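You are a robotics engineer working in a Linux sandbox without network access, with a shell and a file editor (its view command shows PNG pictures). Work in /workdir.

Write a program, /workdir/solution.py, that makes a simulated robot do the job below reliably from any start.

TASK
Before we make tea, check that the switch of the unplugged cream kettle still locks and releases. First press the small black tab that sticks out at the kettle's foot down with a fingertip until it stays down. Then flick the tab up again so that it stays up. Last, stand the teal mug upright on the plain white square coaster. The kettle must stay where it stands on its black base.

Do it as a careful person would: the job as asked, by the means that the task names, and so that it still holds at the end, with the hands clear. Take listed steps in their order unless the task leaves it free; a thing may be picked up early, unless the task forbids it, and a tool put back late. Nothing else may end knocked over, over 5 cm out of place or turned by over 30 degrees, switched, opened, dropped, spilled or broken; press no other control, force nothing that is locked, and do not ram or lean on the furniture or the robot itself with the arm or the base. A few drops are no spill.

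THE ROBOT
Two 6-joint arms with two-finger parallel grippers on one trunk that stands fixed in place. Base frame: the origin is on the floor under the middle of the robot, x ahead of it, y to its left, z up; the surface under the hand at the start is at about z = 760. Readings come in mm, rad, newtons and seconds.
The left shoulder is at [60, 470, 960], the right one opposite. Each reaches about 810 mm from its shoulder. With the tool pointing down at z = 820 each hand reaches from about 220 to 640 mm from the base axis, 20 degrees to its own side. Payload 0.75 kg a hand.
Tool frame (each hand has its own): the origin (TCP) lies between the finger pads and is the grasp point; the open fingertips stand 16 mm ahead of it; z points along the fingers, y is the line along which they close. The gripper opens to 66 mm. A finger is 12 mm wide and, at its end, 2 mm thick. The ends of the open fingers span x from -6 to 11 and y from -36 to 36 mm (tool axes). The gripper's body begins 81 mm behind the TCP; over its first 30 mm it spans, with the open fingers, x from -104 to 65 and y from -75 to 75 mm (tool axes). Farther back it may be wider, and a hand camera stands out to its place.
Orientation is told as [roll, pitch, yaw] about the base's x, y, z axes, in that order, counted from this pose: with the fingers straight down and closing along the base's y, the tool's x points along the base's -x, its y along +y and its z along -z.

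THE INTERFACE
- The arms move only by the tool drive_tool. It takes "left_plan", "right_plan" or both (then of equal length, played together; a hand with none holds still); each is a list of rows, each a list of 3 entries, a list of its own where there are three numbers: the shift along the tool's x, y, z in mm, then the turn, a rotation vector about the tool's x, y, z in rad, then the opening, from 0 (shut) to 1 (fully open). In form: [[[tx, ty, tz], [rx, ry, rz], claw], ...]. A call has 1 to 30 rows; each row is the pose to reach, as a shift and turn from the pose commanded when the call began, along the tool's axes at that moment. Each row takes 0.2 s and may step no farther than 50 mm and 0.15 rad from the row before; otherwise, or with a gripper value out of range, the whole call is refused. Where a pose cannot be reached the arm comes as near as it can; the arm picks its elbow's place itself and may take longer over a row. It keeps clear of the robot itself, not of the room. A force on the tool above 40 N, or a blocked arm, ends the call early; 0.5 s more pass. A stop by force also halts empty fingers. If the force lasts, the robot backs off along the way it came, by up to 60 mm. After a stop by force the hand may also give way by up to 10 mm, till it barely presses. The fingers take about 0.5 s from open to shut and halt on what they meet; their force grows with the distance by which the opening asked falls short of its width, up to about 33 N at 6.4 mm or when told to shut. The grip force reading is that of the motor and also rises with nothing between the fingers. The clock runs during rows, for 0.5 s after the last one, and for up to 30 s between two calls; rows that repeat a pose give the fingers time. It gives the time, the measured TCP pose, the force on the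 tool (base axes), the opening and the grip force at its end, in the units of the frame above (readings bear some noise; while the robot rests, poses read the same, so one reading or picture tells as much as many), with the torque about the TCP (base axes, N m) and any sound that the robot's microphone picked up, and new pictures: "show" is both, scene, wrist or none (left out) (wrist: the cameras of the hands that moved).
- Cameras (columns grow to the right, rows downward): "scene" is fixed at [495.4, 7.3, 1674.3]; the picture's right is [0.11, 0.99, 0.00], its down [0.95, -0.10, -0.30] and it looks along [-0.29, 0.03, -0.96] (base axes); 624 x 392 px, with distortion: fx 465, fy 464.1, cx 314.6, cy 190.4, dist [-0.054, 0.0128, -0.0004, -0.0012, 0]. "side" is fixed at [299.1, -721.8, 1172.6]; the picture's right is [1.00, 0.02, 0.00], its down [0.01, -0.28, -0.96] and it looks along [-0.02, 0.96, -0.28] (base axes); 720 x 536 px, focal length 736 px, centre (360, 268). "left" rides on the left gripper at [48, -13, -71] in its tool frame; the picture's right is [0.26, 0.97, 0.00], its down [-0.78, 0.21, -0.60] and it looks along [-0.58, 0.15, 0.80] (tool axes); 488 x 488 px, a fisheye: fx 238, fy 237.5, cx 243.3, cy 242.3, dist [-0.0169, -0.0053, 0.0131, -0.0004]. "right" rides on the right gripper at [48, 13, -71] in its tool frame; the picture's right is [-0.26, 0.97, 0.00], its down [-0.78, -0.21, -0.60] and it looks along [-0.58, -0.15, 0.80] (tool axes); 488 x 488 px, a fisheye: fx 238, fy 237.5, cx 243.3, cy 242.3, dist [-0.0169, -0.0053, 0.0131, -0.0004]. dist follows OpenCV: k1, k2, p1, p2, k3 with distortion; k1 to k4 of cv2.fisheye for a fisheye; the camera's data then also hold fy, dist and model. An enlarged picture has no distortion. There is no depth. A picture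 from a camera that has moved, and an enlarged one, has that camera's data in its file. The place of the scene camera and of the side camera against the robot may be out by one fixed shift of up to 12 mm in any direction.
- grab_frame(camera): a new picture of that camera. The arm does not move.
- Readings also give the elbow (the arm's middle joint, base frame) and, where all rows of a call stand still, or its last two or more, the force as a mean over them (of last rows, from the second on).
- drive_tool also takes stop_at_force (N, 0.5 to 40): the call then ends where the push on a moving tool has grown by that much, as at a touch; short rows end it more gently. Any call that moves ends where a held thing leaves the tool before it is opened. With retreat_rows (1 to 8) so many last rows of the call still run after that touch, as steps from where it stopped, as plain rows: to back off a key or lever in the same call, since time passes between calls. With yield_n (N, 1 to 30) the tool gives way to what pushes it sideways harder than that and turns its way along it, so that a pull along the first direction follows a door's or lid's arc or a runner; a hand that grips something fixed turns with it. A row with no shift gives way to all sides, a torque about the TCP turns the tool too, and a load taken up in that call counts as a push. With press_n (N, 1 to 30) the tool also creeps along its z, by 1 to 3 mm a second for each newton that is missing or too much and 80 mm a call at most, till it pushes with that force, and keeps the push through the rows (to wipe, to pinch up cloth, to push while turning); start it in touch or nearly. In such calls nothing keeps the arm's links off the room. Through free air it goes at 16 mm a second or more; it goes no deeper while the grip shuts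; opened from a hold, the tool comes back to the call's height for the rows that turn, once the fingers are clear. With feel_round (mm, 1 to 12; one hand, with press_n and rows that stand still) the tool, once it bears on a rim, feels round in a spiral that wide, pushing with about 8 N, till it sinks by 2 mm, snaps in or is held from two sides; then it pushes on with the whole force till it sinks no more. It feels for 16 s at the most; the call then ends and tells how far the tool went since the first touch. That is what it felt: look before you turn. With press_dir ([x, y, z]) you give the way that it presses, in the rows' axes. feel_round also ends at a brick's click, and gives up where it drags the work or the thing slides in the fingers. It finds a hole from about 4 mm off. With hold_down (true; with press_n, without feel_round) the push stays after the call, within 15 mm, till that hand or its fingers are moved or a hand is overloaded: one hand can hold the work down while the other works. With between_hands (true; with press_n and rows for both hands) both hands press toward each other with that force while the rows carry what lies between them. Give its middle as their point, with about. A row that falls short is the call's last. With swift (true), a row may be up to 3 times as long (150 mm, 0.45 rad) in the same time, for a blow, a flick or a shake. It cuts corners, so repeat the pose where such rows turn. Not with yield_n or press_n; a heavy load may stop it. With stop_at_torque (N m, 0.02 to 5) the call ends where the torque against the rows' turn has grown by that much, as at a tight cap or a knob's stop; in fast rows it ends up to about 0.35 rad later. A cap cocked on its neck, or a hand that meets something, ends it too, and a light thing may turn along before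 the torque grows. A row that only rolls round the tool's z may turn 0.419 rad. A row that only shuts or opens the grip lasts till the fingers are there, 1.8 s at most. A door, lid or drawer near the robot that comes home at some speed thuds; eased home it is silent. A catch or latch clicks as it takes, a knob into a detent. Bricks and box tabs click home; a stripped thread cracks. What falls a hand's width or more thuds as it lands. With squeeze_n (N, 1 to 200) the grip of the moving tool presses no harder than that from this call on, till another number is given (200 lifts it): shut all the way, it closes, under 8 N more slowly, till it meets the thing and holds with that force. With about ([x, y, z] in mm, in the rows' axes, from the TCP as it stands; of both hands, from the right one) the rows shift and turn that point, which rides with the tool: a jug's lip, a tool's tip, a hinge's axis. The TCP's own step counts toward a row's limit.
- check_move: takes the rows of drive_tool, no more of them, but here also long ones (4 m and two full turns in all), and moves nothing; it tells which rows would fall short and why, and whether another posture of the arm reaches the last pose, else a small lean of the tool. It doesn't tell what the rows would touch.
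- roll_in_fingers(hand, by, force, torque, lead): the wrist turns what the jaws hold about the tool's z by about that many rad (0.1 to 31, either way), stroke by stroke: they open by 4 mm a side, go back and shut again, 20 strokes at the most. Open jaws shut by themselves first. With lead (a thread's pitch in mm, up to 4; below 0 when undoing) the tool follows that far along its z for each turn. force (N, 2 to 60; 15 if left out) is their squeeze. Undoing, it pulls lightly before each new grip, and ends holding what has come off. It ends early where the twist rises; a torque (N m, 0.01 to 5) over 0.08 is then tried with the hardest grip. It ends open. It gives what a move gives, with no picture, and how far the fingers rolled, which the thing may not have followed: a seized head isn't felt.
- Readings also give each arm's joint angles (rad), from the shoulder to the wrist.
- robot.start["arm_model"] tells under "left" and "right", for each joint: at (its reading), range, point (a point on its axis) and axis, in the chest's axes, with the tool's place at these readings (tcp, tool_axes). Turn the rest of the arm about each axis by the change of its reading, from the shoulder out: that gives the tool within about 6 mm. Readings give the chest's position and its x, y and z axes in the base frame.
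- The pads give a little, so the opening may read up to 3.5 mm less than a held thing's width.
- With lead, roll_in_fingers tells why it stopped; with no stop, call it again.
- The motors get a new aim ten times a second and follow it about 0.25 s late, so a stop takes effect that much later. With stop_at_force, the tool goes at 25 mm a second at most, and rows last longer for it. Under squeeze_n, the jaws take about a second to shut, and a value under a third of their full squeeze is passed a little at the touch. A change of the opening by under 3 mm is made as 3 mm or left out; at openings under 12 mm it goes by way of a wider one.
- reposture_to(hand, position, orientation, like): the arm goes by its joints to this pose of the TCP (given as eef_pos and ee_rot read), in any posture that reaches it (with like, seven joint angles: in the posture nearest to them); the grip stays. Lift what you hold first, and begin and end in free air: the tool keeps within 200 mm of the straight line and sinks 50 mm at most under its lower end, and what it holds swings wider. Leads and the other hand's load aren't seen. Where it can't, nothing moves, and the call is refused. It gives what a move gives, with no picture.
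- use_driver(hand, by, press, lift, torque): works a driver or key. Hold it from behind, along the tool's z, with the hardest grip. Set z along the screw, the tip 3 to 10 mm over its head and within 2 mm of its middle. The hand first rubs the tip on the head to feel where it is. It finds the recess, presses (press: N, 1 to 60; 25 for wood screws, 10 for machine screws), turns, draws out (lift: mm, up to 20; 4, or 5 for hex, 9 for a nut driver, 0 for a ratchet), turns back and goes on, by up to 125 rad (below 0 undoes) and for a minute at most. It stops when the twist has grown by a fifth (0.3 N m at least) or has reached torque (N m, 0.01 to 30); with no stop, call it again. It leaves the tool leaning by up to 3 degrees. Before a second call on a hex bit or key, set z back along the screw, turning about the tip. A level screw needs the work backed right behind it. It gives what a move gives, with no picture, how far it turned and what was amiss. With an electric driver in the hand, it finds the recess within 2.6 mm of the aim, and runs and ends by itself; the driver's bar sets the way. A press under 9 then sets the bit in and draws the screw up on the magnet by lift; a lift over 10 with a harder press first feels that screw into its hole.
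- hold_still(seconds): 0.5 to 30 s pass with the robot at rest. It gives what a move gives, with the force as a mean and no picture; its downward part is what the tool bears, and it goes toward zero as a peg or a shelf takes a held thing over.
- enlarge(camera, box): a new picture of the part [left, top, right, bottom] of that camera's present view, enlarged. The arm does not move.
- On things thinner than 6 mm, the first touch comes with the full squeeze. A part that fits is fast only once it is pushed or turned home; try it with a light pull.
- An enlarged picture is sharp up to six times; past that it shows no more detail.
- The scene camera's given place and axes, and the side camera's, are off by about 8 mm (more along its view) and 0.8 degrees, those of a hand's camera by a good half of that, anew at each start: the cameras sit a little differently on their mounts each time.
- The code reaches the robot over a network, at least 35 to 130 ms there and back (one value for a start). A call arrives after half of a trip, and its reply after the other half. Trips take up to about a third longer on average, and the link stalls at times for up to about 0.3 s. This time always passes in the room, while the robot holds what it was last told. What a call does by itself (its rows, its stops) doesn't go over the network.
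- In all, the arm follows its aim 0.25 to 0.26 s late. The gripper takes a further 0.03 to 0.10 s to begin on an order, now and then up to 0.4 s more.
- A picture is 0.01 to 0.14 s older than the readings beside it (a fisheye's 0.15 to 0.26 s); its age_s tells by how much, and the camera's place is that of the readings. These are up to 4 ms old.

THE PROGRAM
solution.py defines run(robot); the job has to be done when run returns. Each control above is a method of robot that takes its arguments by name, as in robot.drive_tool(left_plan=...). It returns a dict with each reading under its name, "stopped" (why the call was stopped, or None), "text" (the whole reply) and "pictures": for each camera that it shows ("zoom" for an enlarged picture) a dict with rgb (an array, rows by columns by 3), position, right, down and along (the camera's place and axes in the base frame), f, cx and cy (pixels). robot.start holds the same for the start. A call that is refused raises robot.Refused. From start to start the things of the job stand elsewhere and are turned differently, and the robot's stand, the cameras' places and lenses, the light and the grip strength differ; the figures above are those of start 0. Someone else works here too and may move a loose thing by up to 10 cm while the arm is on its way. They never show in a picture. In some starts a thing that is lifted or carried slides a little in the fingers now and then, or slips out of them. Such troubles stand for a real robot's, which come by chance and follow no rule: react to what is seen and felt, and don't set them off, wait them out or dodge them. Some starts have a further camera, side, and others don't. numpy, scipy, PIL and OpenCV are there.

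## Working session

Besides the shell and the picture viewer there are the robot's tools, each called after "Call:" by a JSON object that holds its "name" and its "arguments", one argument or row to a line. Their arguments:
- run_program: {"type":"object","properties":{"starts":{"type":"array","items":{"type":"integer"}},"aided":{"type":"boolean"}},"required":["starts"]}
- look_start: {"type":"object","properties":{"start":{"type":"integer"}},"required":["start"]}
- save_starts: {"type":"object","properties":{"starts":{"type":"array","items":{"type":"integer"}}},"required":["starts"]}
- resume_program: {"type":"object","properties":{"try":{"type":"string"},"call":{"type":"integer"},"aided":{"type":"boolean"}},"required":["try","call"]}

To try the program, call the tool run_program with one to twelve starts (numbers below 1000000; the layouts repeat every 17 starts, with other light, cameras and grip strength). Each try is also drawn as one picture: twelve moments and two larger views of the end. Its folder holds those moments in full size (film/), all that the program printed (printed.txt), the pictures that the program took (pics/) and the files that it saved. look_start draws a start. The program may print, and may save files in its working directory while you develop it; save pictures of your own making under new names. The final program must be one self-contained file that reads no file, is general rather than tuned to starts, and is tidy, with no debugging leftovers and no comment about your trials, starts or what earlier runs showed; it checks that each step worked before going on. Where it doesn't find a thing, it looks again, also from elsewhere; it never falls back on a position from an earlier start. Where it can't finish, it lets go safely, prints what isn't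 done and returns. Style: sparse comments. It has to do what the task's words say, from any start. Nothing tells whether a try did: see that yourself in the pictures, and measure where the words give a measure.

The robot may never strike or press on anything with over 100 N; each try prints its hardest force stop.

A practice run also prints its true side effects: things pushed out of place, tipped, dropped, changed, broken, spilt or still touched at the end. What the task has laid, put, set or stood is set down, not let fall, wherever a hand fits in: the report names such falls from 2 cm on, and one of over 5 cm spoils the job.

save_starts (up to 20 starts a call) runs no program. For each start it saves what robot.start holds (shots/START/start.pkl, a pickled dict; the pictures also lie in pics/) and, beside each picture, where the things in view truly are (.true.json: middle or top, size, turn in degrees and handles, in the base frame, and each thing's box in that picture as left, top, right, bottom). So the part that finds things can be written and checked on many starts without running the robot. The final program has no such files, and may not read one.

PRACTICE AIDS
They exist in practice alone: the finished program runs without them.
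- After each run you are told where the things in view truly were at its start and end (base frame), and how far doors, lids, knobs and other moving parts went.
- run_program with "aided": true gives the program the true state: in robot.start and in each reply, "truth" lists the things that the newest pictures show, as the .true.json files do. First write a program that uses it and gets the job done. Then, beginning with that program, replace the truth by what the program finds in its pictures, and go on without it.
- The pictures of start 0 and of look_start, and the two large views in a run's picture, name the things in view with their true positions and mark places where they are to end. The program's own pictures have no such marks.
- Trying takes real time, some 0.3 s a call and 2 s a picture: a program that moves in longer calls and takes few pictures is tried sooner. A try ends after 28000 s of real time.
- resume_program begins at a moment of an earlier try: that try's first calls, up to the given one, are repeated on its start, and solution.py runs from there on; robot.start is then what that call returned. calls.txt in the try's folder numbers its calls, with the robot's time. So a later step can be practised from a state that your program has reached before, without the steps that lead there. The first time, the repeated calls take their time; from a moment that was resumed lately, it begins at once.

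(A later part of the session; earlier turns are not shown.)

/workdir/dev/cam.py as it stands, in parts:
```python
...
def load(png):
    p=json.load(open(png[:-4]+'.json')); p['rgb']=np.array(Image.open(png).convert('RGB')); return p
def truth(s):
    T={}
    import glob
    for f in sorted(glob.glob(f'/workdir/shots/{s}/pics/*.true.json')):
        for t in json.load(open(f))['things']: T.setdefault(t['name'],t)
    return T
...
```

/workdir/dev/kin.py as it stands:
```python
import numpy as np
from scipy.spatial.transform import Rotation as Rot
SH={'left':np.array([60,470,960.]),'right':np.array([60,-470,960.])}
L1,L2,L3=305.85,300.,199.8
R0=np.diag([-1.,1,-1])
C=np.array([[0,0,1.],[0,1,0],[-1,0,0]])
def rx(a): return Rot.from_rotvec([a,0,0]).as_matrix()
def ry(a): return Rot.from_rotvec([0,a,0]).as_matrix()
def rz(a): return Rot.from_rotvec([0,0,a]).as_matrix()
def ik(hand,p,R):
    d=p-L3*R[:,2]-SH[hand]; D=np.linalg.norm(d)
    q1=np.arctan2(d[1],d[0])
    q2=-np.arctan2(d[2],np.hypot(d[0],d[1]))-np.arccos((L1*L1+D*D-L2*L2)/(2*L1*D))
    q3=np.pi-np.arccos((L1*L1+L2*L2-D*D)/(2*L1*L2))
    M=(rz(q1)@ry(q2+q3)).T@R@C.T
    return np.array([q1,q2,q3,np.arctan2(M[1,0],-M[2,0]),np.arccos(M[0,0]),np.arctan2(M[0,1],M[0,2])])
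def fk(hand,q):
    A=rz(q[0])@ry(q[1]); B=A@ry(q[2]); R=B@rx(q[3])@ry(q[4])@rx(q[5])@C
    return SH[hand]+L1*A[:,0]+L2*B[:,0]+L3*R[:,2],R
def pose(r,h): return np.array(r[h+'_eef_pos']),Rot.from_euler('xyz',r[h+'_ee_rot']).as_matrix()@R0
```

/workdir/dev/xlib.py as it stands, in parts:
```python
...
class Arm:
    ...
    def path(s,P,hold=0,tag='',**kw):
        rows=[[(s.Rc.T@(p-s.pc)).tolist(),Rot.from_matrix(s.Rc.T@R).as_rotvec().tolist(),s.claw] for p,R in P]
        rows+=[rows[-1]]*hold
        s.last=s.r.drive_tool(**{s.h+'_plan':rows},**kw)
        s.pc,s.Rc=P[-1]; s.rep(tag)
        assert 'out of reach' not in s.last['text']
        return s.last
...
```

View /workdir/pics/a.png

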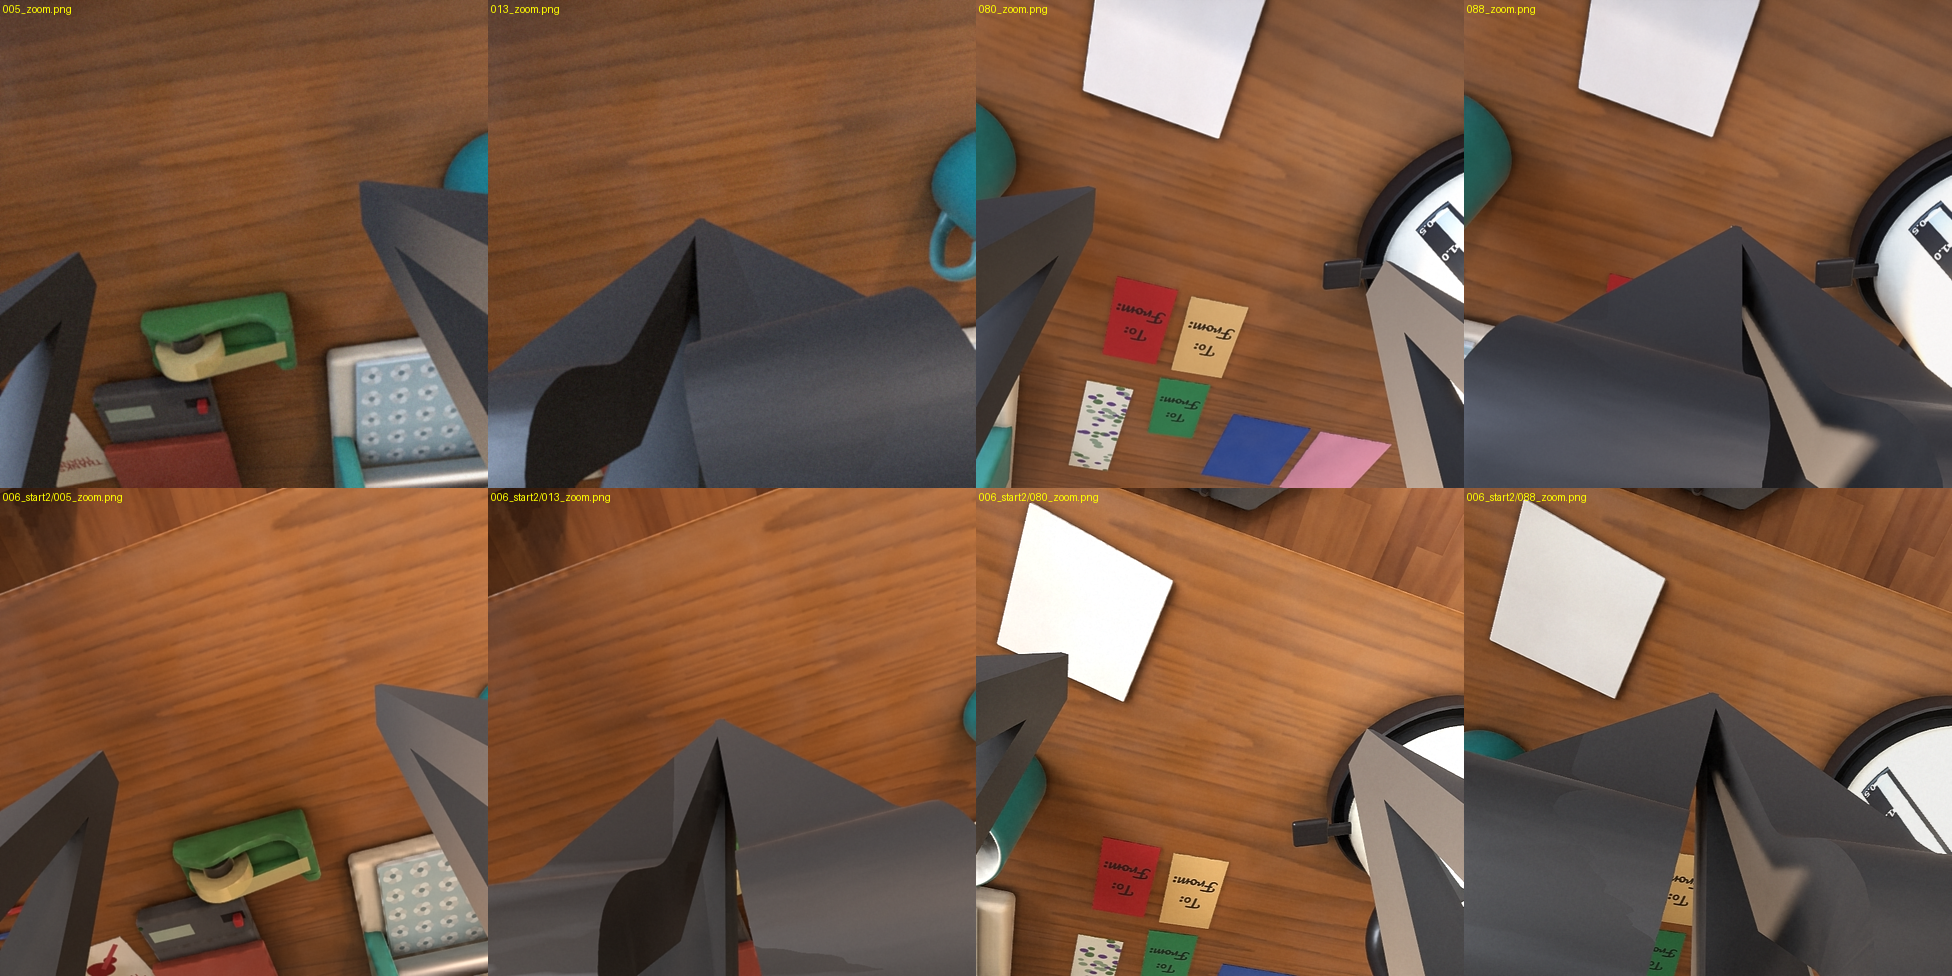

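```bash
cd /workdir; cat > dev/fr3.py <<'E'
import sys; sys.path.insert(0,'dev')
from kin import *
import pickle
np.set_printoptions(precision=1,suppress=True,linewidth=200)
for run in('006_start0','006_start2'):
  D,am=pickle.load(open(f'runs/{run}/fr.pkl','rb'))
  for h in('left','right'):
    E=[(p,R,r) for hh,p,R,r in D if hh==h][3:-1]
    Q=np.array([ik(h,*pose(r,h)) for p,R,r in E])
    for hyp in('cmd','meas'):
        pc,Rc=E[0][:2]; Qc=[ik(h,pc,Rc)]
        for a,b in zip(E,E[1:]):
            d=a[1].T@(b[0]-a[0]); w=Rot.from_matrix(a[1].T@b[1]).as_rotvec()
            A=Rc if hyp=='cmd' else pose(a[2],h)[1]
            pc=pc+A@d; Rc=Rot.from_rotvec(A@w).as_matrix()@Rc; Qc.append(ik(h,pc,Rc))
        e=(np.array(Qc)-Q)[1:]*1000; dq=np.diff(Q,axis=0)*1000
        print(run,h,hyp,' | '.join(f"{e[dq[:,j]>3,j].mean():5.1f}±{e[dq[:,j]>3,j].std():.1f} {e[dq[:,j]<-3,j].mean():5.1f}±{e[dq[:,j]<-3,j].std():.1f}" for j in range(6)))
E
python3 dev/fr3.py
```

```text
006_start0 left cmd   3.9±1.1  -2.4±0.8 |   6.3±8.5 -36.8±2.9 |  14.8±3.7  -7.6±6.3 |  -1.0±2.4 -10.3±1.9 |   4.1±4.0  -9.1±3.0 |   6.9±2.5  -2.6±3.7
006_start0 left meas   2.9±1.7  -3.8±0.9 |   3.7±9.5 -39.6±3.3 |  22.0±6.1   1.2±8.9 |   1.3±2.5  -8.5±1.7 |   2.2±4.0 -10.6±3.6 |   1.2±3.9  -7.7±3.2
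006_start0 right cmd   9.5±2.8  -0.6±2.6 |  16.0±1.5 -17.5±2.6 |   7.5±5.7 -13.0±1.9 |  -3.9±3.9 -15.1±3.4 |   7.8±2.7  -8.7±3.3 |  13.5±4.8   2.3±5.4
006_start0 right meas  11.0±2.7   0.9±3.2 |  16.8±2.2 -16.8±2.9 |   8.6±5.2 -12.0±3.0 |  -6.6±4.8 -17.4±2.8 |   6.4±4.0 -10.1±3.7 |  15.8±4.1   5.9±7.7
006_start2 left cmd   3.1±2.1  -1.2±1.6 |  16.1±4.9 -30.8±4.3 |   7.0±7.5 -16.8±8.3 |   0.2±2.5  -7.3±1.9 |   6.4±3.9  -8.5±2.9 |   9.1±3.3  -0.8±4.1
006_start2 left meas   2.2±2.2  -2.4±1.8 |  14.2±6.6 -32.7±5.8 |  13.7±11.7  -8.2±12.6 |   1.8±2.3  -5.7±1.7 |   4.7±4.2  -9.6±3.6 |   3.1±5.7  -6.5±5.7
006_start2 right cmd   8.7±5.1   0.2±4.4 |  19.9±4.0 -11.5±3.5 |   4.9±11.3 -11.4±8.7 |  -2.0±2.7 -12.9±3.4 |   6.3±5.4  -7.3±5.9 |  14.8±6.8  -0.3±5.1
006_start2 right meas  10.3±5.5   2.0±4.8 |  20.4±4.6 -11.0±4.6 |   5.9±12.5 -10.0±9.1 |  -5.4±3.2 -15.7±3.5 |   5.1±6.2  -8.6±6.5 |  18.5±8.3   5.1±6.3
```

```bash
mkdir -p /workdir/src; cd /workdir; cat > src/a_head.py <<'E'
"""Work the kettle's switch down and up with a fingertip, then stand the mug on the coaster.

The fixed cameras give rough places. The hands' readings are several degrees off, so all
close work is steered by fitting outlines of the things to the hand's own picture.
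"""
import copy
import itertools

import cv2
import numpy as np
from scipy.spatial.transform import Rotation

rad = np.radians
X, Y, Z = np.eye(3)
TABLE = 760.0


class Trouble(Exception):
    pass


def unit(v):
    return v / (np.linalg.norm(v, axis=-1, keepdims=True) + 1e-12)


def turn(rotvec):
    return cv2.Rodrigues(np.asarray(rotvec, float))[0]


def rotvec(R):
    return Rotation.from_matrix(R).as_rotvec()


def heading(angle):
    angle = np.asarray(angle, float)
    return np.stack([np.cos(angle), np.sin(angle), 0 * angle], -1)


def wrap(angle):
    return (angle + np.pi) % (2 * np.pi) - np.pi


def flat(v):
    return np.hypot(v[..., 0], v[..., 1])


E
cat > src/b_view.py <<'E'
# ---------------------------------------------------------------- pictures and outline fitting

WARM, WHITE, TEAL = range(3)


class View:
    """A picture, its lens and a camera pose that can be corrected."""

    def __init__(self, pic):
        self.p = np.array(pic["position"], float)
        u, _, v = np.linalg.svd(np.array([pic["right"], pic["down"], pic["along"]], float).T)
        self.R = u @ v
        self.f = np.array([pic["f"], pic.get("fy", pic["f"])])
        self.c = np.array([pic["cx"], pic["cy"]])
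        self.model = pic.get("model")
        self.k = np.array(pic.get("dist", np.zeros(5)), float)
        self.rgb = cv2.GaussianBlur(np.asarray(pic["rgb"])[..., :3].astype(np.float32), (0, 0), 0.7)
        r, g, b = np.moveaxis(self.rgb, -1, 0)
        self.planes = np.dstack([np.sqrt(np.clip(2 * r - b, 0, 300) + 10) / 9,
                                 np.sqrt(b + 10) / 9,
                                 1.5 * (g + b - 2 * r) / (r + g + b + 60)]).astype(np.float32)
        self.clear = np.ones(r.shape, np.uint8)
        if self.model == "fisheye":
            lit = cv2.morphologyEx(np.uint8(self.rgb.max(2) > 12), cv2.MORPH_CLOSE, np.ones((5, 5)))
            self.clear[:] = 0
            cv2.fillConvexPoly(self.clear, cv2.convexHull(cv2.findNonZero(lit)), 1)
            self.clear = cv2.erode(self.clear, np.ones((13, 13)))

    def moved(self, spin, shift, about):
        other = copy.copy(self)
        R = turn(spin)
        other.p, other.R = about + R @ (self.p - about) + shift, R @ self.R
        return other

    def project(self, points):
        q = (points - self.p) @ self.R
        k = self.k
        if self.model == "fisheye":
            r = flat(q) + 1e-9
            t = np.minimum(np.arctan2(r, q[..., 2]), 1.5)
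            s = t * t
            xy = q[..., :2] * (t * (1 + s * (k[0] + s * (k[1] + s * (k[2] + s * k[3])))) / r)[..., None]
        else:
            xy = np.clip(q[..., :2] / np.maximum(q[..., 2:], 1e-3), -3, 3)
            x, y = xy[..., 0], xy[..., 1]
            s = x * x + y * y
            g = 1 + s * (k[0] + s * (k[1] + s * k[4]))
            xy = np.stack([x * g + 2 * k[2] * x * y + k[3] * (s + 2 * x * x),
                           y * g + 2 * k[3] * x * y + k[2] * (s + 2 * y * y)], -1)
        return xy * self.f + self.c

    def sees(self, uv):
        return sample(self.clear, uv, cv2.INTER_NEAREST) > 0

    def hide(self, points, margin=4):
        hull = cv2.convexHull(np.int32(self.project(points)))
        cv2.fillConvexPoly(self.clear, hull, 0)
        cv2.polylines(self.clear, [hull], True, 0, 2 * margin)


def sample(image, uv, how=cv2.INTER_LINEAR):
    at = np.float32(uv).reshape(-1, 2)
    count = len(at)
    at = np.vstack([at, np.zeros((-count % 512 or 512, 2), np.float32)]).reshape(-1, 512, 2)
    got = cv2.remap(image, at, None, how, borderMode=cv2.BORDER_CONSTANT)
    return got.reshape((-1,) + image.shape[2:])[:count].reshape(uv.shape[:-1] + image.shape[2:])


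class Outline:
    """Edge points, each with a tangent and the side on which its colour plane is higher."""

    def __init__(self):
        self.parts = []

    def add(self, name, plane, points, tangent, high, used=True):
        n = len(points)
        self.parts.append((points, np.broadcast_to(tangent, (n, 3)), np.broadcast_to(high, (n, 3)),
                           np.broadcast_to(used, n), np.full(n, plane), np.full(n, name)))

    def line(self, name, plane, a, b, high, count, used=True):
        s = (np.arange(count)[:, None] + 0.5) / count
        self.add(name, plane, a + s * (b - a), unit(b - a), high, used)

    def done(self):
        self.points, self.tangent, self.high, self.used, self.plane, self.name = (
            np.concatenate(column) for column in zip(*self.parts))
        return self

    def in_picture(self, view):
        uv = view.project(self.points)
        along = unit(view.project(self.points + 0.1 * self.tangent) - uv)
        normal = along[:, ::-1] * [1, -1]
        side = np.sum(normal * (view.project(self.points + 0.1 * self.high) - uv), 1)
        return uv, normal * np.where(side < 0, -1, 1)[:, None]


def find_edges(view, uv, normal, plane, reach):
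    """Offset and strength of the best rising edge along each normal."""
    steps = np.arange(-reach - 1.5, reach + 1.6, 0.5)
    at = uv[:, None] + steps[:, None] * normal[:, None]
    rows = np.arange(len(uv))
    profile = sample(view.planes, at)[rows, :, plane]
    clear = view.sees(at)
    rise = (profile[:, 4:] - profile[:, :-4]) * (clear[:, 4:] & clear[:, :-4])
    steps = steps[2:-2]
    best = 1 + np.argmax((rise * np.exp(-0.5 * (steps / reach) ** 2))[:, 1:-1], 1)
    a, b, c = (rise[rows, best + i] for i in (-1, 0, 1))
    peak = (b >= a) & (b >= c)
    offset = steps[best] + np.clip(0.25 * (c - a) / np.maximum(2 * b - a - c, 1e-6), -0.25, 0.25)
    return offset, b * peak


class Fit:
    """Pulls an outline onto a picture's edges; model(x, full) gives the view and the outline."""

    def __init__(self, model, x, sigma, reaches=(10, 7, 5, 4, 3, 2), prior=None):
        x, sigma = np.array(x, float), np.array(sigma, float)
        prior = x.copy() if prior is None else np.array(prior, float)
        free = np.flatnonzero(sigma)
        for reach in reaches:
            view, outline = model(x, True)
            uv, normal = outline.in_picture(view)
            used = outline.used & view.sees(uv)
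            offset, rise = find_edges(view, uv, normal, outline.plane, reach)
            trust = used * np.clip((rise - 0.03) / 0.08, 0, 1)
            J = np.empty((len(uv), len(free)))
            for column, i in enumerate(free):
                near = x.copy()
                near[i] += 1e-3 * sigma[i]
                v, o = model(near, False)
                J[:, column] = 1e3 * np.sum((v.project(o.points) - uv) * normal, 1)
            step = np.zeros(len(free))
            pull = (prior - x)[free] / sigma[free]
            for spread in np.maximum(0.6, reach * np.array([0.6, 0.4, 0.25, 0.25])):
                w = trust / (1 + ((offset - J @ step) / spread) ** 2) ** 2 / max(1.0, spread ** 2)
                H = J.T @ (J * w[:, None]) + np.eye(len(free))
                step = np.linalg.solve(H, J.T @ (w * offset) + pull)
            x[free] += step * sigma[free]
        self.x, self.name, self.used = x, outline.name, used
        self.hit = trust * (np.abs(offset - J @ step) < 1.2)
        self.view, self.outline = model(x, True)

    def count(self, *names):
        return int(np.sum(self.used & np.isin(self.name, names or self.name)))

    def support(self, *names):
        """The share of the named parts' visible points that lie on an edge."""
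        return self.hit[np.isin(self.name, names or self.name)].sum() / max(self.count(*names), 6)


E
cat > dev/util.py <<'E'
import sys, glob, json, pickle, os
from PIL import Image
import numpy as np
np.set_printoptions(precision=2,suppress=True,linewidth=200)
def lib(*names):
    g={'__name__':'lib'}
    for n in names:
        f=glob.glob(f'/workdir/src/{n}_*.py')[0]; exec(compile(open(f).read(),f,'exec'),g)
    return g
def load(png):
    p=json.load(open(png[:-4]+'.json')); p['rgb']=np.array(Image.open(png).convert('RGB')); return p
def start(s): return pickle.load(open(f'/workdir/shots/{s}/start.pkl','rb'))
def truth(s):
    T={}
    for f in sorted(glob.glob(f'/workdir/shots/{s}/pics/*.true.json')):
        for t in json.load(open(f))['things']: T.setdefault(t['name'],t)
    return T
def show(view,outline,hit=None,S=2,box=None,mask=True,label=None):
    import cv2
    im=np.clip(view.rgb,0,255).astype(np.uint8)
    if mask: im[view.clear==0]=im[view.clear==0]//2+np.array([0,0,60],np.uint8)
    im=cv2.resize(im,None,fx=S,fy=S,interpolation=cv2.INTER_CUBIC)
    if outline is not None:
      uv=view.project(outline.points)
      for i,(u,ok) in enumerate(zip(uv,outline.used&view.sees(uv))):
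        if ok: cv2.circle(im,tuple(int(a) for a in np.round(((u+.5)*S-.5)*16)),20,(0,255,0) if hit is None or hit[i]>.5 else (255,0,0),-1,cv2.LINE_AA,4)
    if box=='auto':
        u=uv[outline.used&view.sees(uv)]; c=(u.min(0)+u.max(0))/2; h=(u.max(0)-u.min(0)).max()/2+12; box=[c[0]-h,c[1]-h,c[0]+h,c[1]+h]
    if box is not None: im=np.array(Image.fromarray(im).crop([int(b*S) for b in box]))
    if label: im=im.copy(); cv2.putText(im,label,(4,16),0,.55,(255,255,0),1,cv2.LINE_AA)
    return im
def mont(ims,cols,H,out='/workdir/pics/a.png'):
    ims=[Image.fromarray(i) for i in ims]; ims=[i.resize((int(i.width*H/i.height),H),Image.LANCZOS) for i in ims]; W=max(i.width for i in ims)
    M=Image.new('RGB',(W*cols,H*((len(ims)+cols-1)//cols)))
    for k,i in enumerate(ims): M.paste(i,((k%cols)*W,(k//cols)*H))
    M.save(out)
def bundle(g,jobs,shape,ssig,reaches=(4,3,2,2,2),verbose=True):
    """jobs: list of dict(model=f(x,shape,full),x,sigma,prior). Joint fit of shared shape."""
    shape=np.array(shape,float); s0=shape.copy(); ssig=np.array(ssig,float); fr=np.flatnonzero(ssig)
    for reach in reaches:
        Hs=np.eye(len(fr)); bs=(s0-shape)[fr]/ssig[fr]
        for j in jobs:
            f=g['Fit'](lambda x,full:j['model'](x,shape,full),j['x'],j['sigma'],(reach,reach),prior=j['prior']); j['x']=f.x; j['fit']=f
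            view,o=f.view,f.outline; uv,n=o.in_picture(view); off,rise=g['find_edges'](view,uv,n,o.plane,reach)
            w=(o.used&view.sees(uv))*np.clip((rise-.03)/.08,0,1)/(1+(off/max(.7,reach*.4))**2)**2
            sg=np.array(j['sigma'],float); xf=np.flatnonzero(sg); cols=[]
            for i in xf:
                x=f.x.copy(); x[i]+=1e-3*sg[i]; v,oo=j['model'](x,shape,False); cols.append(1e3*((v.project(oo.points)-uv)*n).sum(1))
            for i in fr:
                s=shape.copy(); s[i]+=1e-3*ssig[i]; v,oo=j['model'](f.x,s,False); cols.append(1e3*((v.project(oo.points)-uv)*n).sum(1))
            J=np.array(cols).T; H=J.T@(J*w[:,None]); b=J.T@(w*off); m=len(xf)
            H[:m,:m]+=np.eye(m); b[:m]+=(np.array(j['prior'])-f.x)[xf]/sg[xf]
            A=np.linalg.solve(H[:m,:m],H[:m,m:]); Hs+=H[m:,m:]-H[m:,:m]@A; bs+=b[m:]-A.T@b[:m]
        shape[fr]+=np.linalg.solve(Hs,bs)*ssig[fr]
        if verbose: print(reach,shape,'support',np.mean([j['fit'].support() for j in jobs]).round(2))
    print('sd',np.sqrt(np.diag(np.linalg.inv(Hs)))*ssig[fr])
    return shape
E
cat > dev/fing.py <<'E'
import sys; sys.path.insert(0,'dev')
from util import *; import kin
g=lib('a','b'); globals().update(g)
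def outline(w,s):
    xa,xb,zt,t0,sa,ta,sb,tb,ti=s; o=Outline()
    for side in(-1,1):
        P=lambda x,t,z: np.array([x,side*(w/2+t),z])
        A=P(xa,ti,zt); B=P(xb,ti,zt)
        o.line('tip',WARM,A+.12*(B-A),B+.12*(A-B),-side*Y+.3*Z,8)
        d=np.array([-sb,side*tb,-1.]); o.line('inner',WARM,B+1.5*d,B+30*d,-side*Y,16)
        C=P(xa,t0,zt); d=np.array([sa,side*ta,-1.]); o.line('outer',WARM,C+1.5*d,C+24*d,X+.5*Z+.3*side*Y,16)
    return o.done()
def job(pic,r,h):
    v=View(pic); p,R=kin.pose(r,h); v.p=R.T@(v.p-p); v.R=R.T@v.R; w=r[h+'_gripper_width']
    return dict(model=lambda x,s,full:(v.moved(x[:3],x[3:],v.p),outline(w,s)),x=np.zeros(6),prior=np.zeros(6),sigma=[.006]*3+[3]*3,h=h,v=v)
jobs=[]
for s in range(17):
    d=start(s)
    for h in('left','right'): jobs.append(job(d['pictures'][h],d,h))
print(jobs[0]['v'].p,jobs[0]['v'].R, jobs[1]['v'].p,np.std([j['v'].p for j in jobs[::2]],0))
s0=[5,-5,16,2,.33,.28,.3,0,0]
for j in jobs:
    best=None
    for dx in(-3,0,3):
      for dy in(-3,0,3):
        f=Fit(lambda x,full:j['model'](x,s0,full),[0,0,0,dx,dy,0],j['sigma'],(10,7,5,4,3),prior=np.zeros(6))
        if best is None or f.support()>best.support(): best=f
    j['x']=best.x
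s=bundle(g,jobs,s0,[2,2,2,1,.1,.1,.1,.1,1],(5,4,3,3,2,2,2))
xs=np.array([j['x'] for j in jobs]); print('mean',xs.mean(0),'sd',xs.std(0)*[57,57,57,1,1,1]); print([round(j['fit'].support(),2) for j in jobs]); print(xs[:8,3:])
mont([show(j['fit'].view,j['fit'].outline,j['fit'].hit,3,[90,150,400,330]) for j in jobs[:8]],4,280)
E
python3 dev/fing.py
```

```text
[ 47.87 -11.66 -71.33] [[ 0.26 -0.78 -0.58]
 [ 0.97  0.21  0.15]
 [-0.   -0.6   0.8 ]] [ 47.98  12.8  -70.04] [0.42 0.71 0.12]
5 [ 7.54 -2.67 16.33  1.8   0.28  0.26  0.29  0.01 -0.01] support 0.35
4 [ 8.16 -2.35 17.02  1.26  0.24  0.32  0.27  0.03  0.2 ] support 0.34
3 [ 8.25 -2.27 16.96  1.33  0.23  0.34  0.28  0.04  0.23] support 0.41
3 [ 8.18 -2.03 16.75  1.62  0.22  0.36  0.3   0.06  0.16] support 0.46
2 [ 8.14 -1.76 16.24  2.07  0.22  0.37  0.32  0.07  0.03] support 0.45
2 [ 8.08 -1.69 16.11  2.14  0.22  0.37  0.33  0.08 -0.02] support 0.46
2 [ 8.02 -1.63 16.08  2.19  0.22  0.36  0.33  0.08 -0.08] support 0.49
sd [0.68 0.81 1.27 0.71 0.01 0.04 0.02 0.01 0.47]
mean [-0.   -0.    0.   -0.37 -0.11 -0.05] sd [0.11 0.06 0.13 2.95 2.66 2.19]
[np.float32(0.35), np.float32(0.52), np.float32(0.38), np.float32(0.57), np.float32(0.67), np.float32(0.59), np.float32(0.36), np.float32(0.65), np.float32(0.4), np.float32(0.44), np.float32(0.34), np.float32(0.69), np.float32(0.52), np.float32(0.68), np.float32(0.62), np.float32(0.59), np.float32(0.51), np.float32(0.52), np.float32(0.03), np.float32(0.48), np.float32(0.29), np.float32(0.55), np.float32(0.47), np.float32(0.6), np.float32(0.74), np.float32(0.76), np.float32(0.25), np.float32(0.42), np.float32(0.42), np.float32(0.63), np.float32(0.36), np.float32(0.42), np.float32(0.36), np.float32(0.55)]
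[[ 1.56 -2.34 -0.5 ]
 [ 0.13  0.81 -1.21]
 [ 1.7   1.44  0.08]
 [ 0.81  2.82  2.53]
 [-3.13  3.08  1.62]
 [ 4.84 -1.92 -2.85]
 [-0.03  0.05 -0.7 ]
 [-5.32 -0.9   4.16]]
```

View /workdir/pics/a.png

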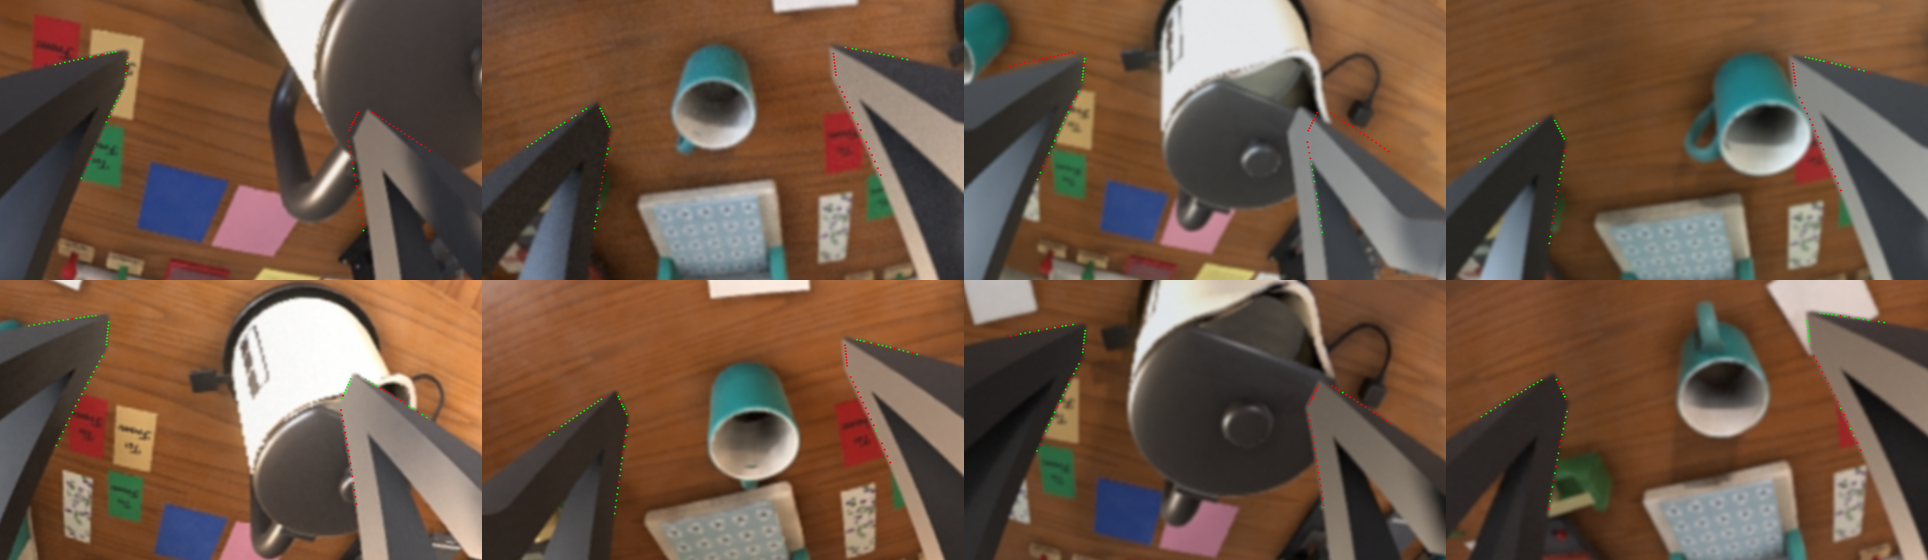

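```bash
cd /workdir; python3 - <<'E'
s=open('src/b_view.py').read()
s=s.replace('''WARM, WHITE, TEAL = range(3)
''','''# Kinds of edge: which of the planes (warm, blue, teal, brown) may rise across them.
GREY, WHITE, TEAL, BROWN = range(4)
RISES = np.array([[1, 0, 0, 1], [0, 1, 0, 0], [0, 0, 1, 0], [0, 0, 0, 1]], np.float32)
''')
s=s.replace('''        self.planes = np.dstack([np.sqrt(np.clip(2 * r - b, 0, 300) + 10) / 9,
                                 np.sqrt(b + 10) / 9,
                                 1.5 * (g + b - 2 * r) / (r + g + b + 60)]).astype(np.float32)
''','''        teal = (g + b - 2 * r) / (r + g + b + 60)
        self.planes = np.dstack([np.sqrt(np.clip(2 * r - b, 0, 300) + 10) / 12, np.sqrt(b + 10) / 9, teal, -teal])
''')
s=s.replace('''    profile = sample(view.planes, at)[rows, :, plane]
    clear = view.sees(at)
    rise = (profile[:, 4:] - profile[:, :-4]) * (clear[:, 4:] & clear[:, :-4])
''','''    profile = sample(view.planes, at) * RISES[kind][:, None]
    clear = view.sees(at)
    rise = (profile[:, 4:] - profile[:, :-4]).max(2) * (clear[:, 4:] & clear[:, :-4])
''')
s=s.replace('normal, plane, reach','normal, kind, reach').replace('name, plane,','name, kind,').replace('np.full(n, plane)','np.full(n, kind)').replace('self.plane, self.name','self.kind, self.name').replace('outline.plane','outline.kind').replace('on which its colour plane is higher','toward which its kind of edge rises')
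open('src/b_view.py','w').write(s)
E
sed -i 's/o\.plane/o.kind/' dev/util.py; sed -i 's/WARM/BROWN/g; s/^s0=.*/s0=[6,-4,16,2,.25,.34,.3,0.03,0]/; s/round(j\[.fit.\].support(),2)/round(float(j["fit"].support()),2)/' dev/fing.py
python3 - <<'E'
s=open('/workdir/dev/fing.py').read()
s=s.replace("s0=[","""for run in('006_start0','006_start2'):
    for tag,cam,r,last in pickle.load(open(f'runs/{run}/log.pkl','rb')):
        if tag in('c1','c0.75'): jobs.append(job(r['pictures'][cam],last,cam)); print(cam,jobs[-1]['v'].p)
s0=[""").replace("jobs[:8]]","jobs[1:8:2]+jobs[-8:]]")
open('/workdir/dev/fing.py','w').write(s)
E
python3 dev/fing.py
```

```text
[ 47.87 -11.66 -71.33] [[ 0.26 -0.78 -0.58]
 [ 0.97  0.21  0.15]
 [-0.   -0.6   0.8 ]] [ 47.98  12.8  -70.04] [0.42 0.71 0.12]
right [ 47.9   12.5  -70.02]
right [ 48.09  12.5  -69.92]
left [ 47.83 -11.74 -71.59]
left [ 48.01 -11.45 -71.29]
right [ 48.01  12.55 -69.75]
right [ 48.08  12.25 -69.9 ]
left [ 47.98 -11.79 -71.3 ]
left [ 48.42 -11.96 -71.18]
5 [ 8.28 -1.05 15.5   1.86  0.22  0.38  0.37  0.08 -0.62] support 0.49
4 [ 8.55 -0.58 15.25  2.12  0.22  0.39  0.38  0.1  -0.81] support 0.48
3 [ 8.61 -0.41 14.97  2.3   0.22  0.39  0.38  0.1  -0.85] support 0.52
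3 [ 8.62 -0.42 14.92  2.31  0.21  0.4   0.38  0.1  -0.85] support 0.53
2 [ 8.62 -0.44 14.97  2.33  0.21  0.4   0.38  0.1  -0.83] support 0.47
2 [ 8.61 -0.42 14.96  2.37  0.21  0.4   0.38  0.1  -0.85] support 0.46
2 [ 8.61 -0.41 14.97  2.35  0.21  0.39  0.38  0.1  -0.84] support 0.47
sd [0.64 0.75 1.19 0.68 0.01 0.03 0.02 0.01 0.41]
mean [-0.   -0.    0.   -0.34  0.17  0.08] sd [0.1  0.05 0.11 2.84 2.54 3.06]
[0.3, 0.72, 0.16, 0.66, 0.36, 0.66, 0.37, 0.34, 0.27, 0.74, 0.22, 0.47, 0.64, 0.73, 0.15, 0.5, 0.44, 0.61, 0.01, 0.54, 0.14, 0.66, 0.37, 0.56, 0.04, 0.71, 0.22, 0.46, 0.2, 0.64, 0.2, 0.71, 0.38, 0.8, 0.61, 0.72, 0.49, 0.55, 0.77, 0.78, 0.28, 0.5]
[[ 2.21 -4.77 -2.99]
 [ 0.39  1.41 -1.45]
 [ 0.7   1.74  0.81]
 [ 0.95  3.18  2.47]
 [-2.78  3.46  1.2 ]
 [ 5.01 -1.4  -2.67]
 [-0.17  0.59 -0.1 ]
 [-3.21  1.61 -0.09]]
```

View /workdir/pics/a.png

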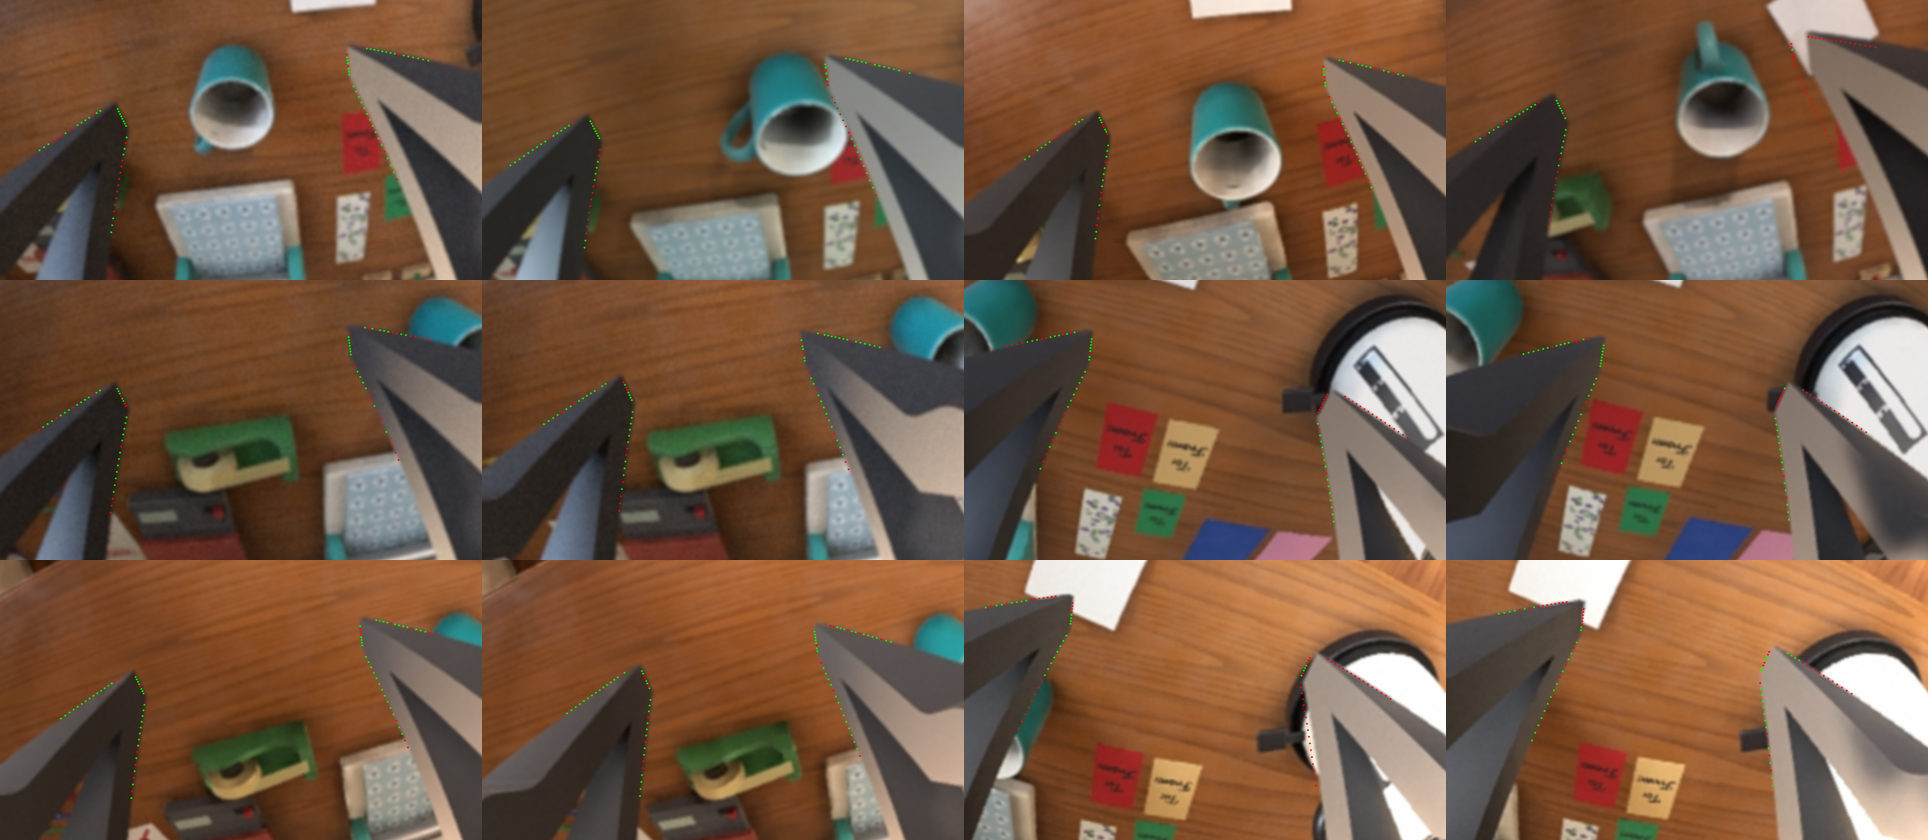

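```bash
cd /workdir; python3 - <<'E'
s=open('src/b_view.py').read()
a=s.index("    steps = steps[2:-2]\n"); b=s.index("class Fit:")
s=s[:a]+'''    steps = steps[3:-3]
    peak = (rise[:, 1:-1] >= rise[:, :-2]) & (rise[:, 1:-1] >= rise[:, 2:])
    best = np.argmax(peak * rise[:, 1:-1] * np.exp(-0.5 * (steps / reach) ** 2), 1)
    a, b, c = (rise[rows, best + i] for i in range(3))
    offset = steps[best] + np.clip(0.25 * (c - a) / np.maximum(2 * b - a - c, 1e-6), -0.25, 0.25)
    return offset, b * peak[rows, best]


'''+s[b:]
open('src/b_view.py','w').write(s)
E
cat > dev/kshape.py <<'E'
import sys; sys.path.insert(0,'dev')
from util import *; import kin
g=lib('a','b'); globals().update(g)
def ring(c,r,z,n):
    a=np.arange(n)*2*np.pi/n; e=heading(a); return np.array([c[0],c[1],z])+r*e,e,heading(a+np.pi/2)
def cone_sides(c,r0,z0,r1,z1,eye):
    k=(r1-r0)/(z1-z0); d=eye-[c[0],c[1],0]; a=np.arctan2(d[1],d[0]); h=np.arccos(np.clip((r0+k*(eye[2]-z0))/flat(d),-1,1))
    for s in(-1,1):
        e=heading(a+s*h); yield np.array([c[0],c[1],z0])+r0*e,np.array([c[0],c[1],z1])+r1*e,e
def outline(c,yaw,tilt,bo,eye,s,full):
    Rb,zb0,zb1,r0,z0,r1,u0,u1,hw,ht,zc,rho=s; z1=965; o=Outline(); cb=c+np.r_[bo,0]
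    P,e,t=ring(cb,Rb,zb0,72); o.add('base',GREY,P,t,e-Z*.5,((eye-P)*e).sum(1)>0)
    P,e,t=ring(cb,Rb,zb1,72); o.add('base',GREY,P,t,e,((eye-P)*e).sum(1)<0)
    P,e,t=ring(c,r0,z0,72); o.add('foot',WHITE,P,t,Z-.1*e,(unit(eye-P)*(e+.08*Z)).sum(1)>.1)
    for a,b,e in cone_sides(c,r0,z0,r1,z1,eye): o.line('body',WHITE,a+.03*(b-a),b-.2*(b-a),-e,16)
    u,v=heading(yaw),heading(yaw+np.pi/2); piv=c+72.5*u+798*Z; A=turn(v*tilt)@np.stack([u,v,Z],1)
    mid=piv+A@[(u0+u1)/2-72.5,0,zc]; half=np.array([(u1-u0)/2,hw,ht])-rho; E=A.T@(eye-mid)
    for i in range(3):
        j,k=(i+1)%3,(i+2)%3
        if i==2: continue
        for sj in(-1,1):
            for sk in(-1,1):
                m=np.zeros(3); m[j],m[k]=sj*half[j],sk*half[k]; d=np.eye(3)[i]; w=E-m
                n=unit(np.cross(d,w)); n*=np.sign(n[j]*sj+n[k]*sk); m=m+rho*n
                o.line('tab',GREY,mid+A@(m-half[i]*d),mid+A@(m+half[i]*d),A@n,10,(w[j]*sj>0)!=(w[k]*sk>0))
    o.done()
    if full:
        d=unit(o.points-eye); T=np.r_[-np.arange(3,200,4.),np.arange(3,120,3.)]; Q=o.points[:,None]+T[:,None]*d[:,None]
        z=Q[...,2]; r=flat(Q-c); body=(z>z0)&(z<975)&(r<r0+(r1-r0)*(z-z0)/(z1-z0)-.5)
        dark=((z>760)&(z<zb1)&(flat(Q-cb)<Rb-.5))|((z>760)&(z<=z0)&(r<r0-1))
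        tab=(np.abs((Q-mid)@A)<half+rho+1.5).all(-1); front=T<0; ist=o.name=='tab'
        o.used=o.used&~(body|dark|(tab&~ist[:,None]))[:,front].any(1)&~(ist&(dark|body)[:,~front].any(1))
    return o
def finger_hull(side,w):
    return np.array([[x,side*(w/2+t),z] for z,xs,ts in[(16,(-2,10),(-1,3)),(-50,(-27,26),(-1,30))] for x in xs for t in ts])
def job(pic,K,yaw,hand=None,r=None,wrist=False):
    v=View(pic); K=np.array([K[0],K[1],0.])
    if hand:
        p,R=kin.pose(r,hand)
        for side in(-1,1): v.hide(p+finger_hull(side,r[hand+'_gripper_width'])@R.T,12 if v.model else 20)
    sg=[.05]*3+[8]*3 if hand else [.01]*3+[6]*3
    def model(x,s,full):
        w=v.moved(x[:3],x[3:6],v.p); return w,outline(K,yaw,0,np.zeros(2),w.p,s,full)
    return dict(model=model,x=np.zeros(6),prior=np.zeros(6),sigma=sg,v=v,hand=hand)
def init(j,s):
    best=None; st=.04 if j['hand'] else .012; v=j['v']
    for a in(-1,0,1):
      for b in(-1,0,1):
        f=Fit(lambda x,full:j['model'](x,s,full),np.r_[st*(a*v.R[:,0]+b*v.R[:,1]),0,0,0],j['sigma'],(12,8,5,4,3) if v.f[0]<1000 else (24,16,8,5,3),prior=np.zeros(6))
        if best is None or f.hit.sum()>best.hit.sum(): best=f
    j['x']=best.x; return best.support()
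if __name__=='__main__':
    s0=[89.5,760,783,78,793,64,100,127,13,3.5,0,2.5]
    jobs=[]; yaw=rad(-65)
    for tag,cam,r,last in pickle.load(open('runs/003_start0/log.pkl','rb')):
        pic=list(r['pictures'].values())[0]
        if cam=='left': jobs.append(job(pic,(350,270),yaw,'left',last))
        elif cam=='scene': jobs.append(job(pic,(350,270),yaw))
    for run,K in(('006_start0',(350,270)),('006_start2',(400,270))):
      for tag,cam,r,last in pickle.load(open(f'runs/{run}/log.pkl','rb')):
        if cam=='left' and tag in('c1','z1'): jobs.append(job(list(r['pictures'].values())[0],K,yaw,'left',last))
    for s in(0,2,4,5,7,8,9,11,15): jobs.append(job(start(s)['pictures']['side'],truth(s)['kettle base']['centre'],yaw))
    sup=[init(j,s0) for j in jobs]; print(np.array(sup))
    s=bundle(g,jobs,s0,[0,0.5,.5,2,3,4,4,4,3,1,.5,.5],(4,3,3,2,2))
    print(np.array([j['fit'].support() for j in jobs])); print(np.array([j['x'] for j in jobs[:10]])*[57,57,57,1,1,1])
    mont([show(j['fit'].view,j['fit'].outline,j['fit'].hit,3,'auto') for j in jobs[:15]],5,380)
E
python3 dev/kshape.py
```

```text
(no output)
```

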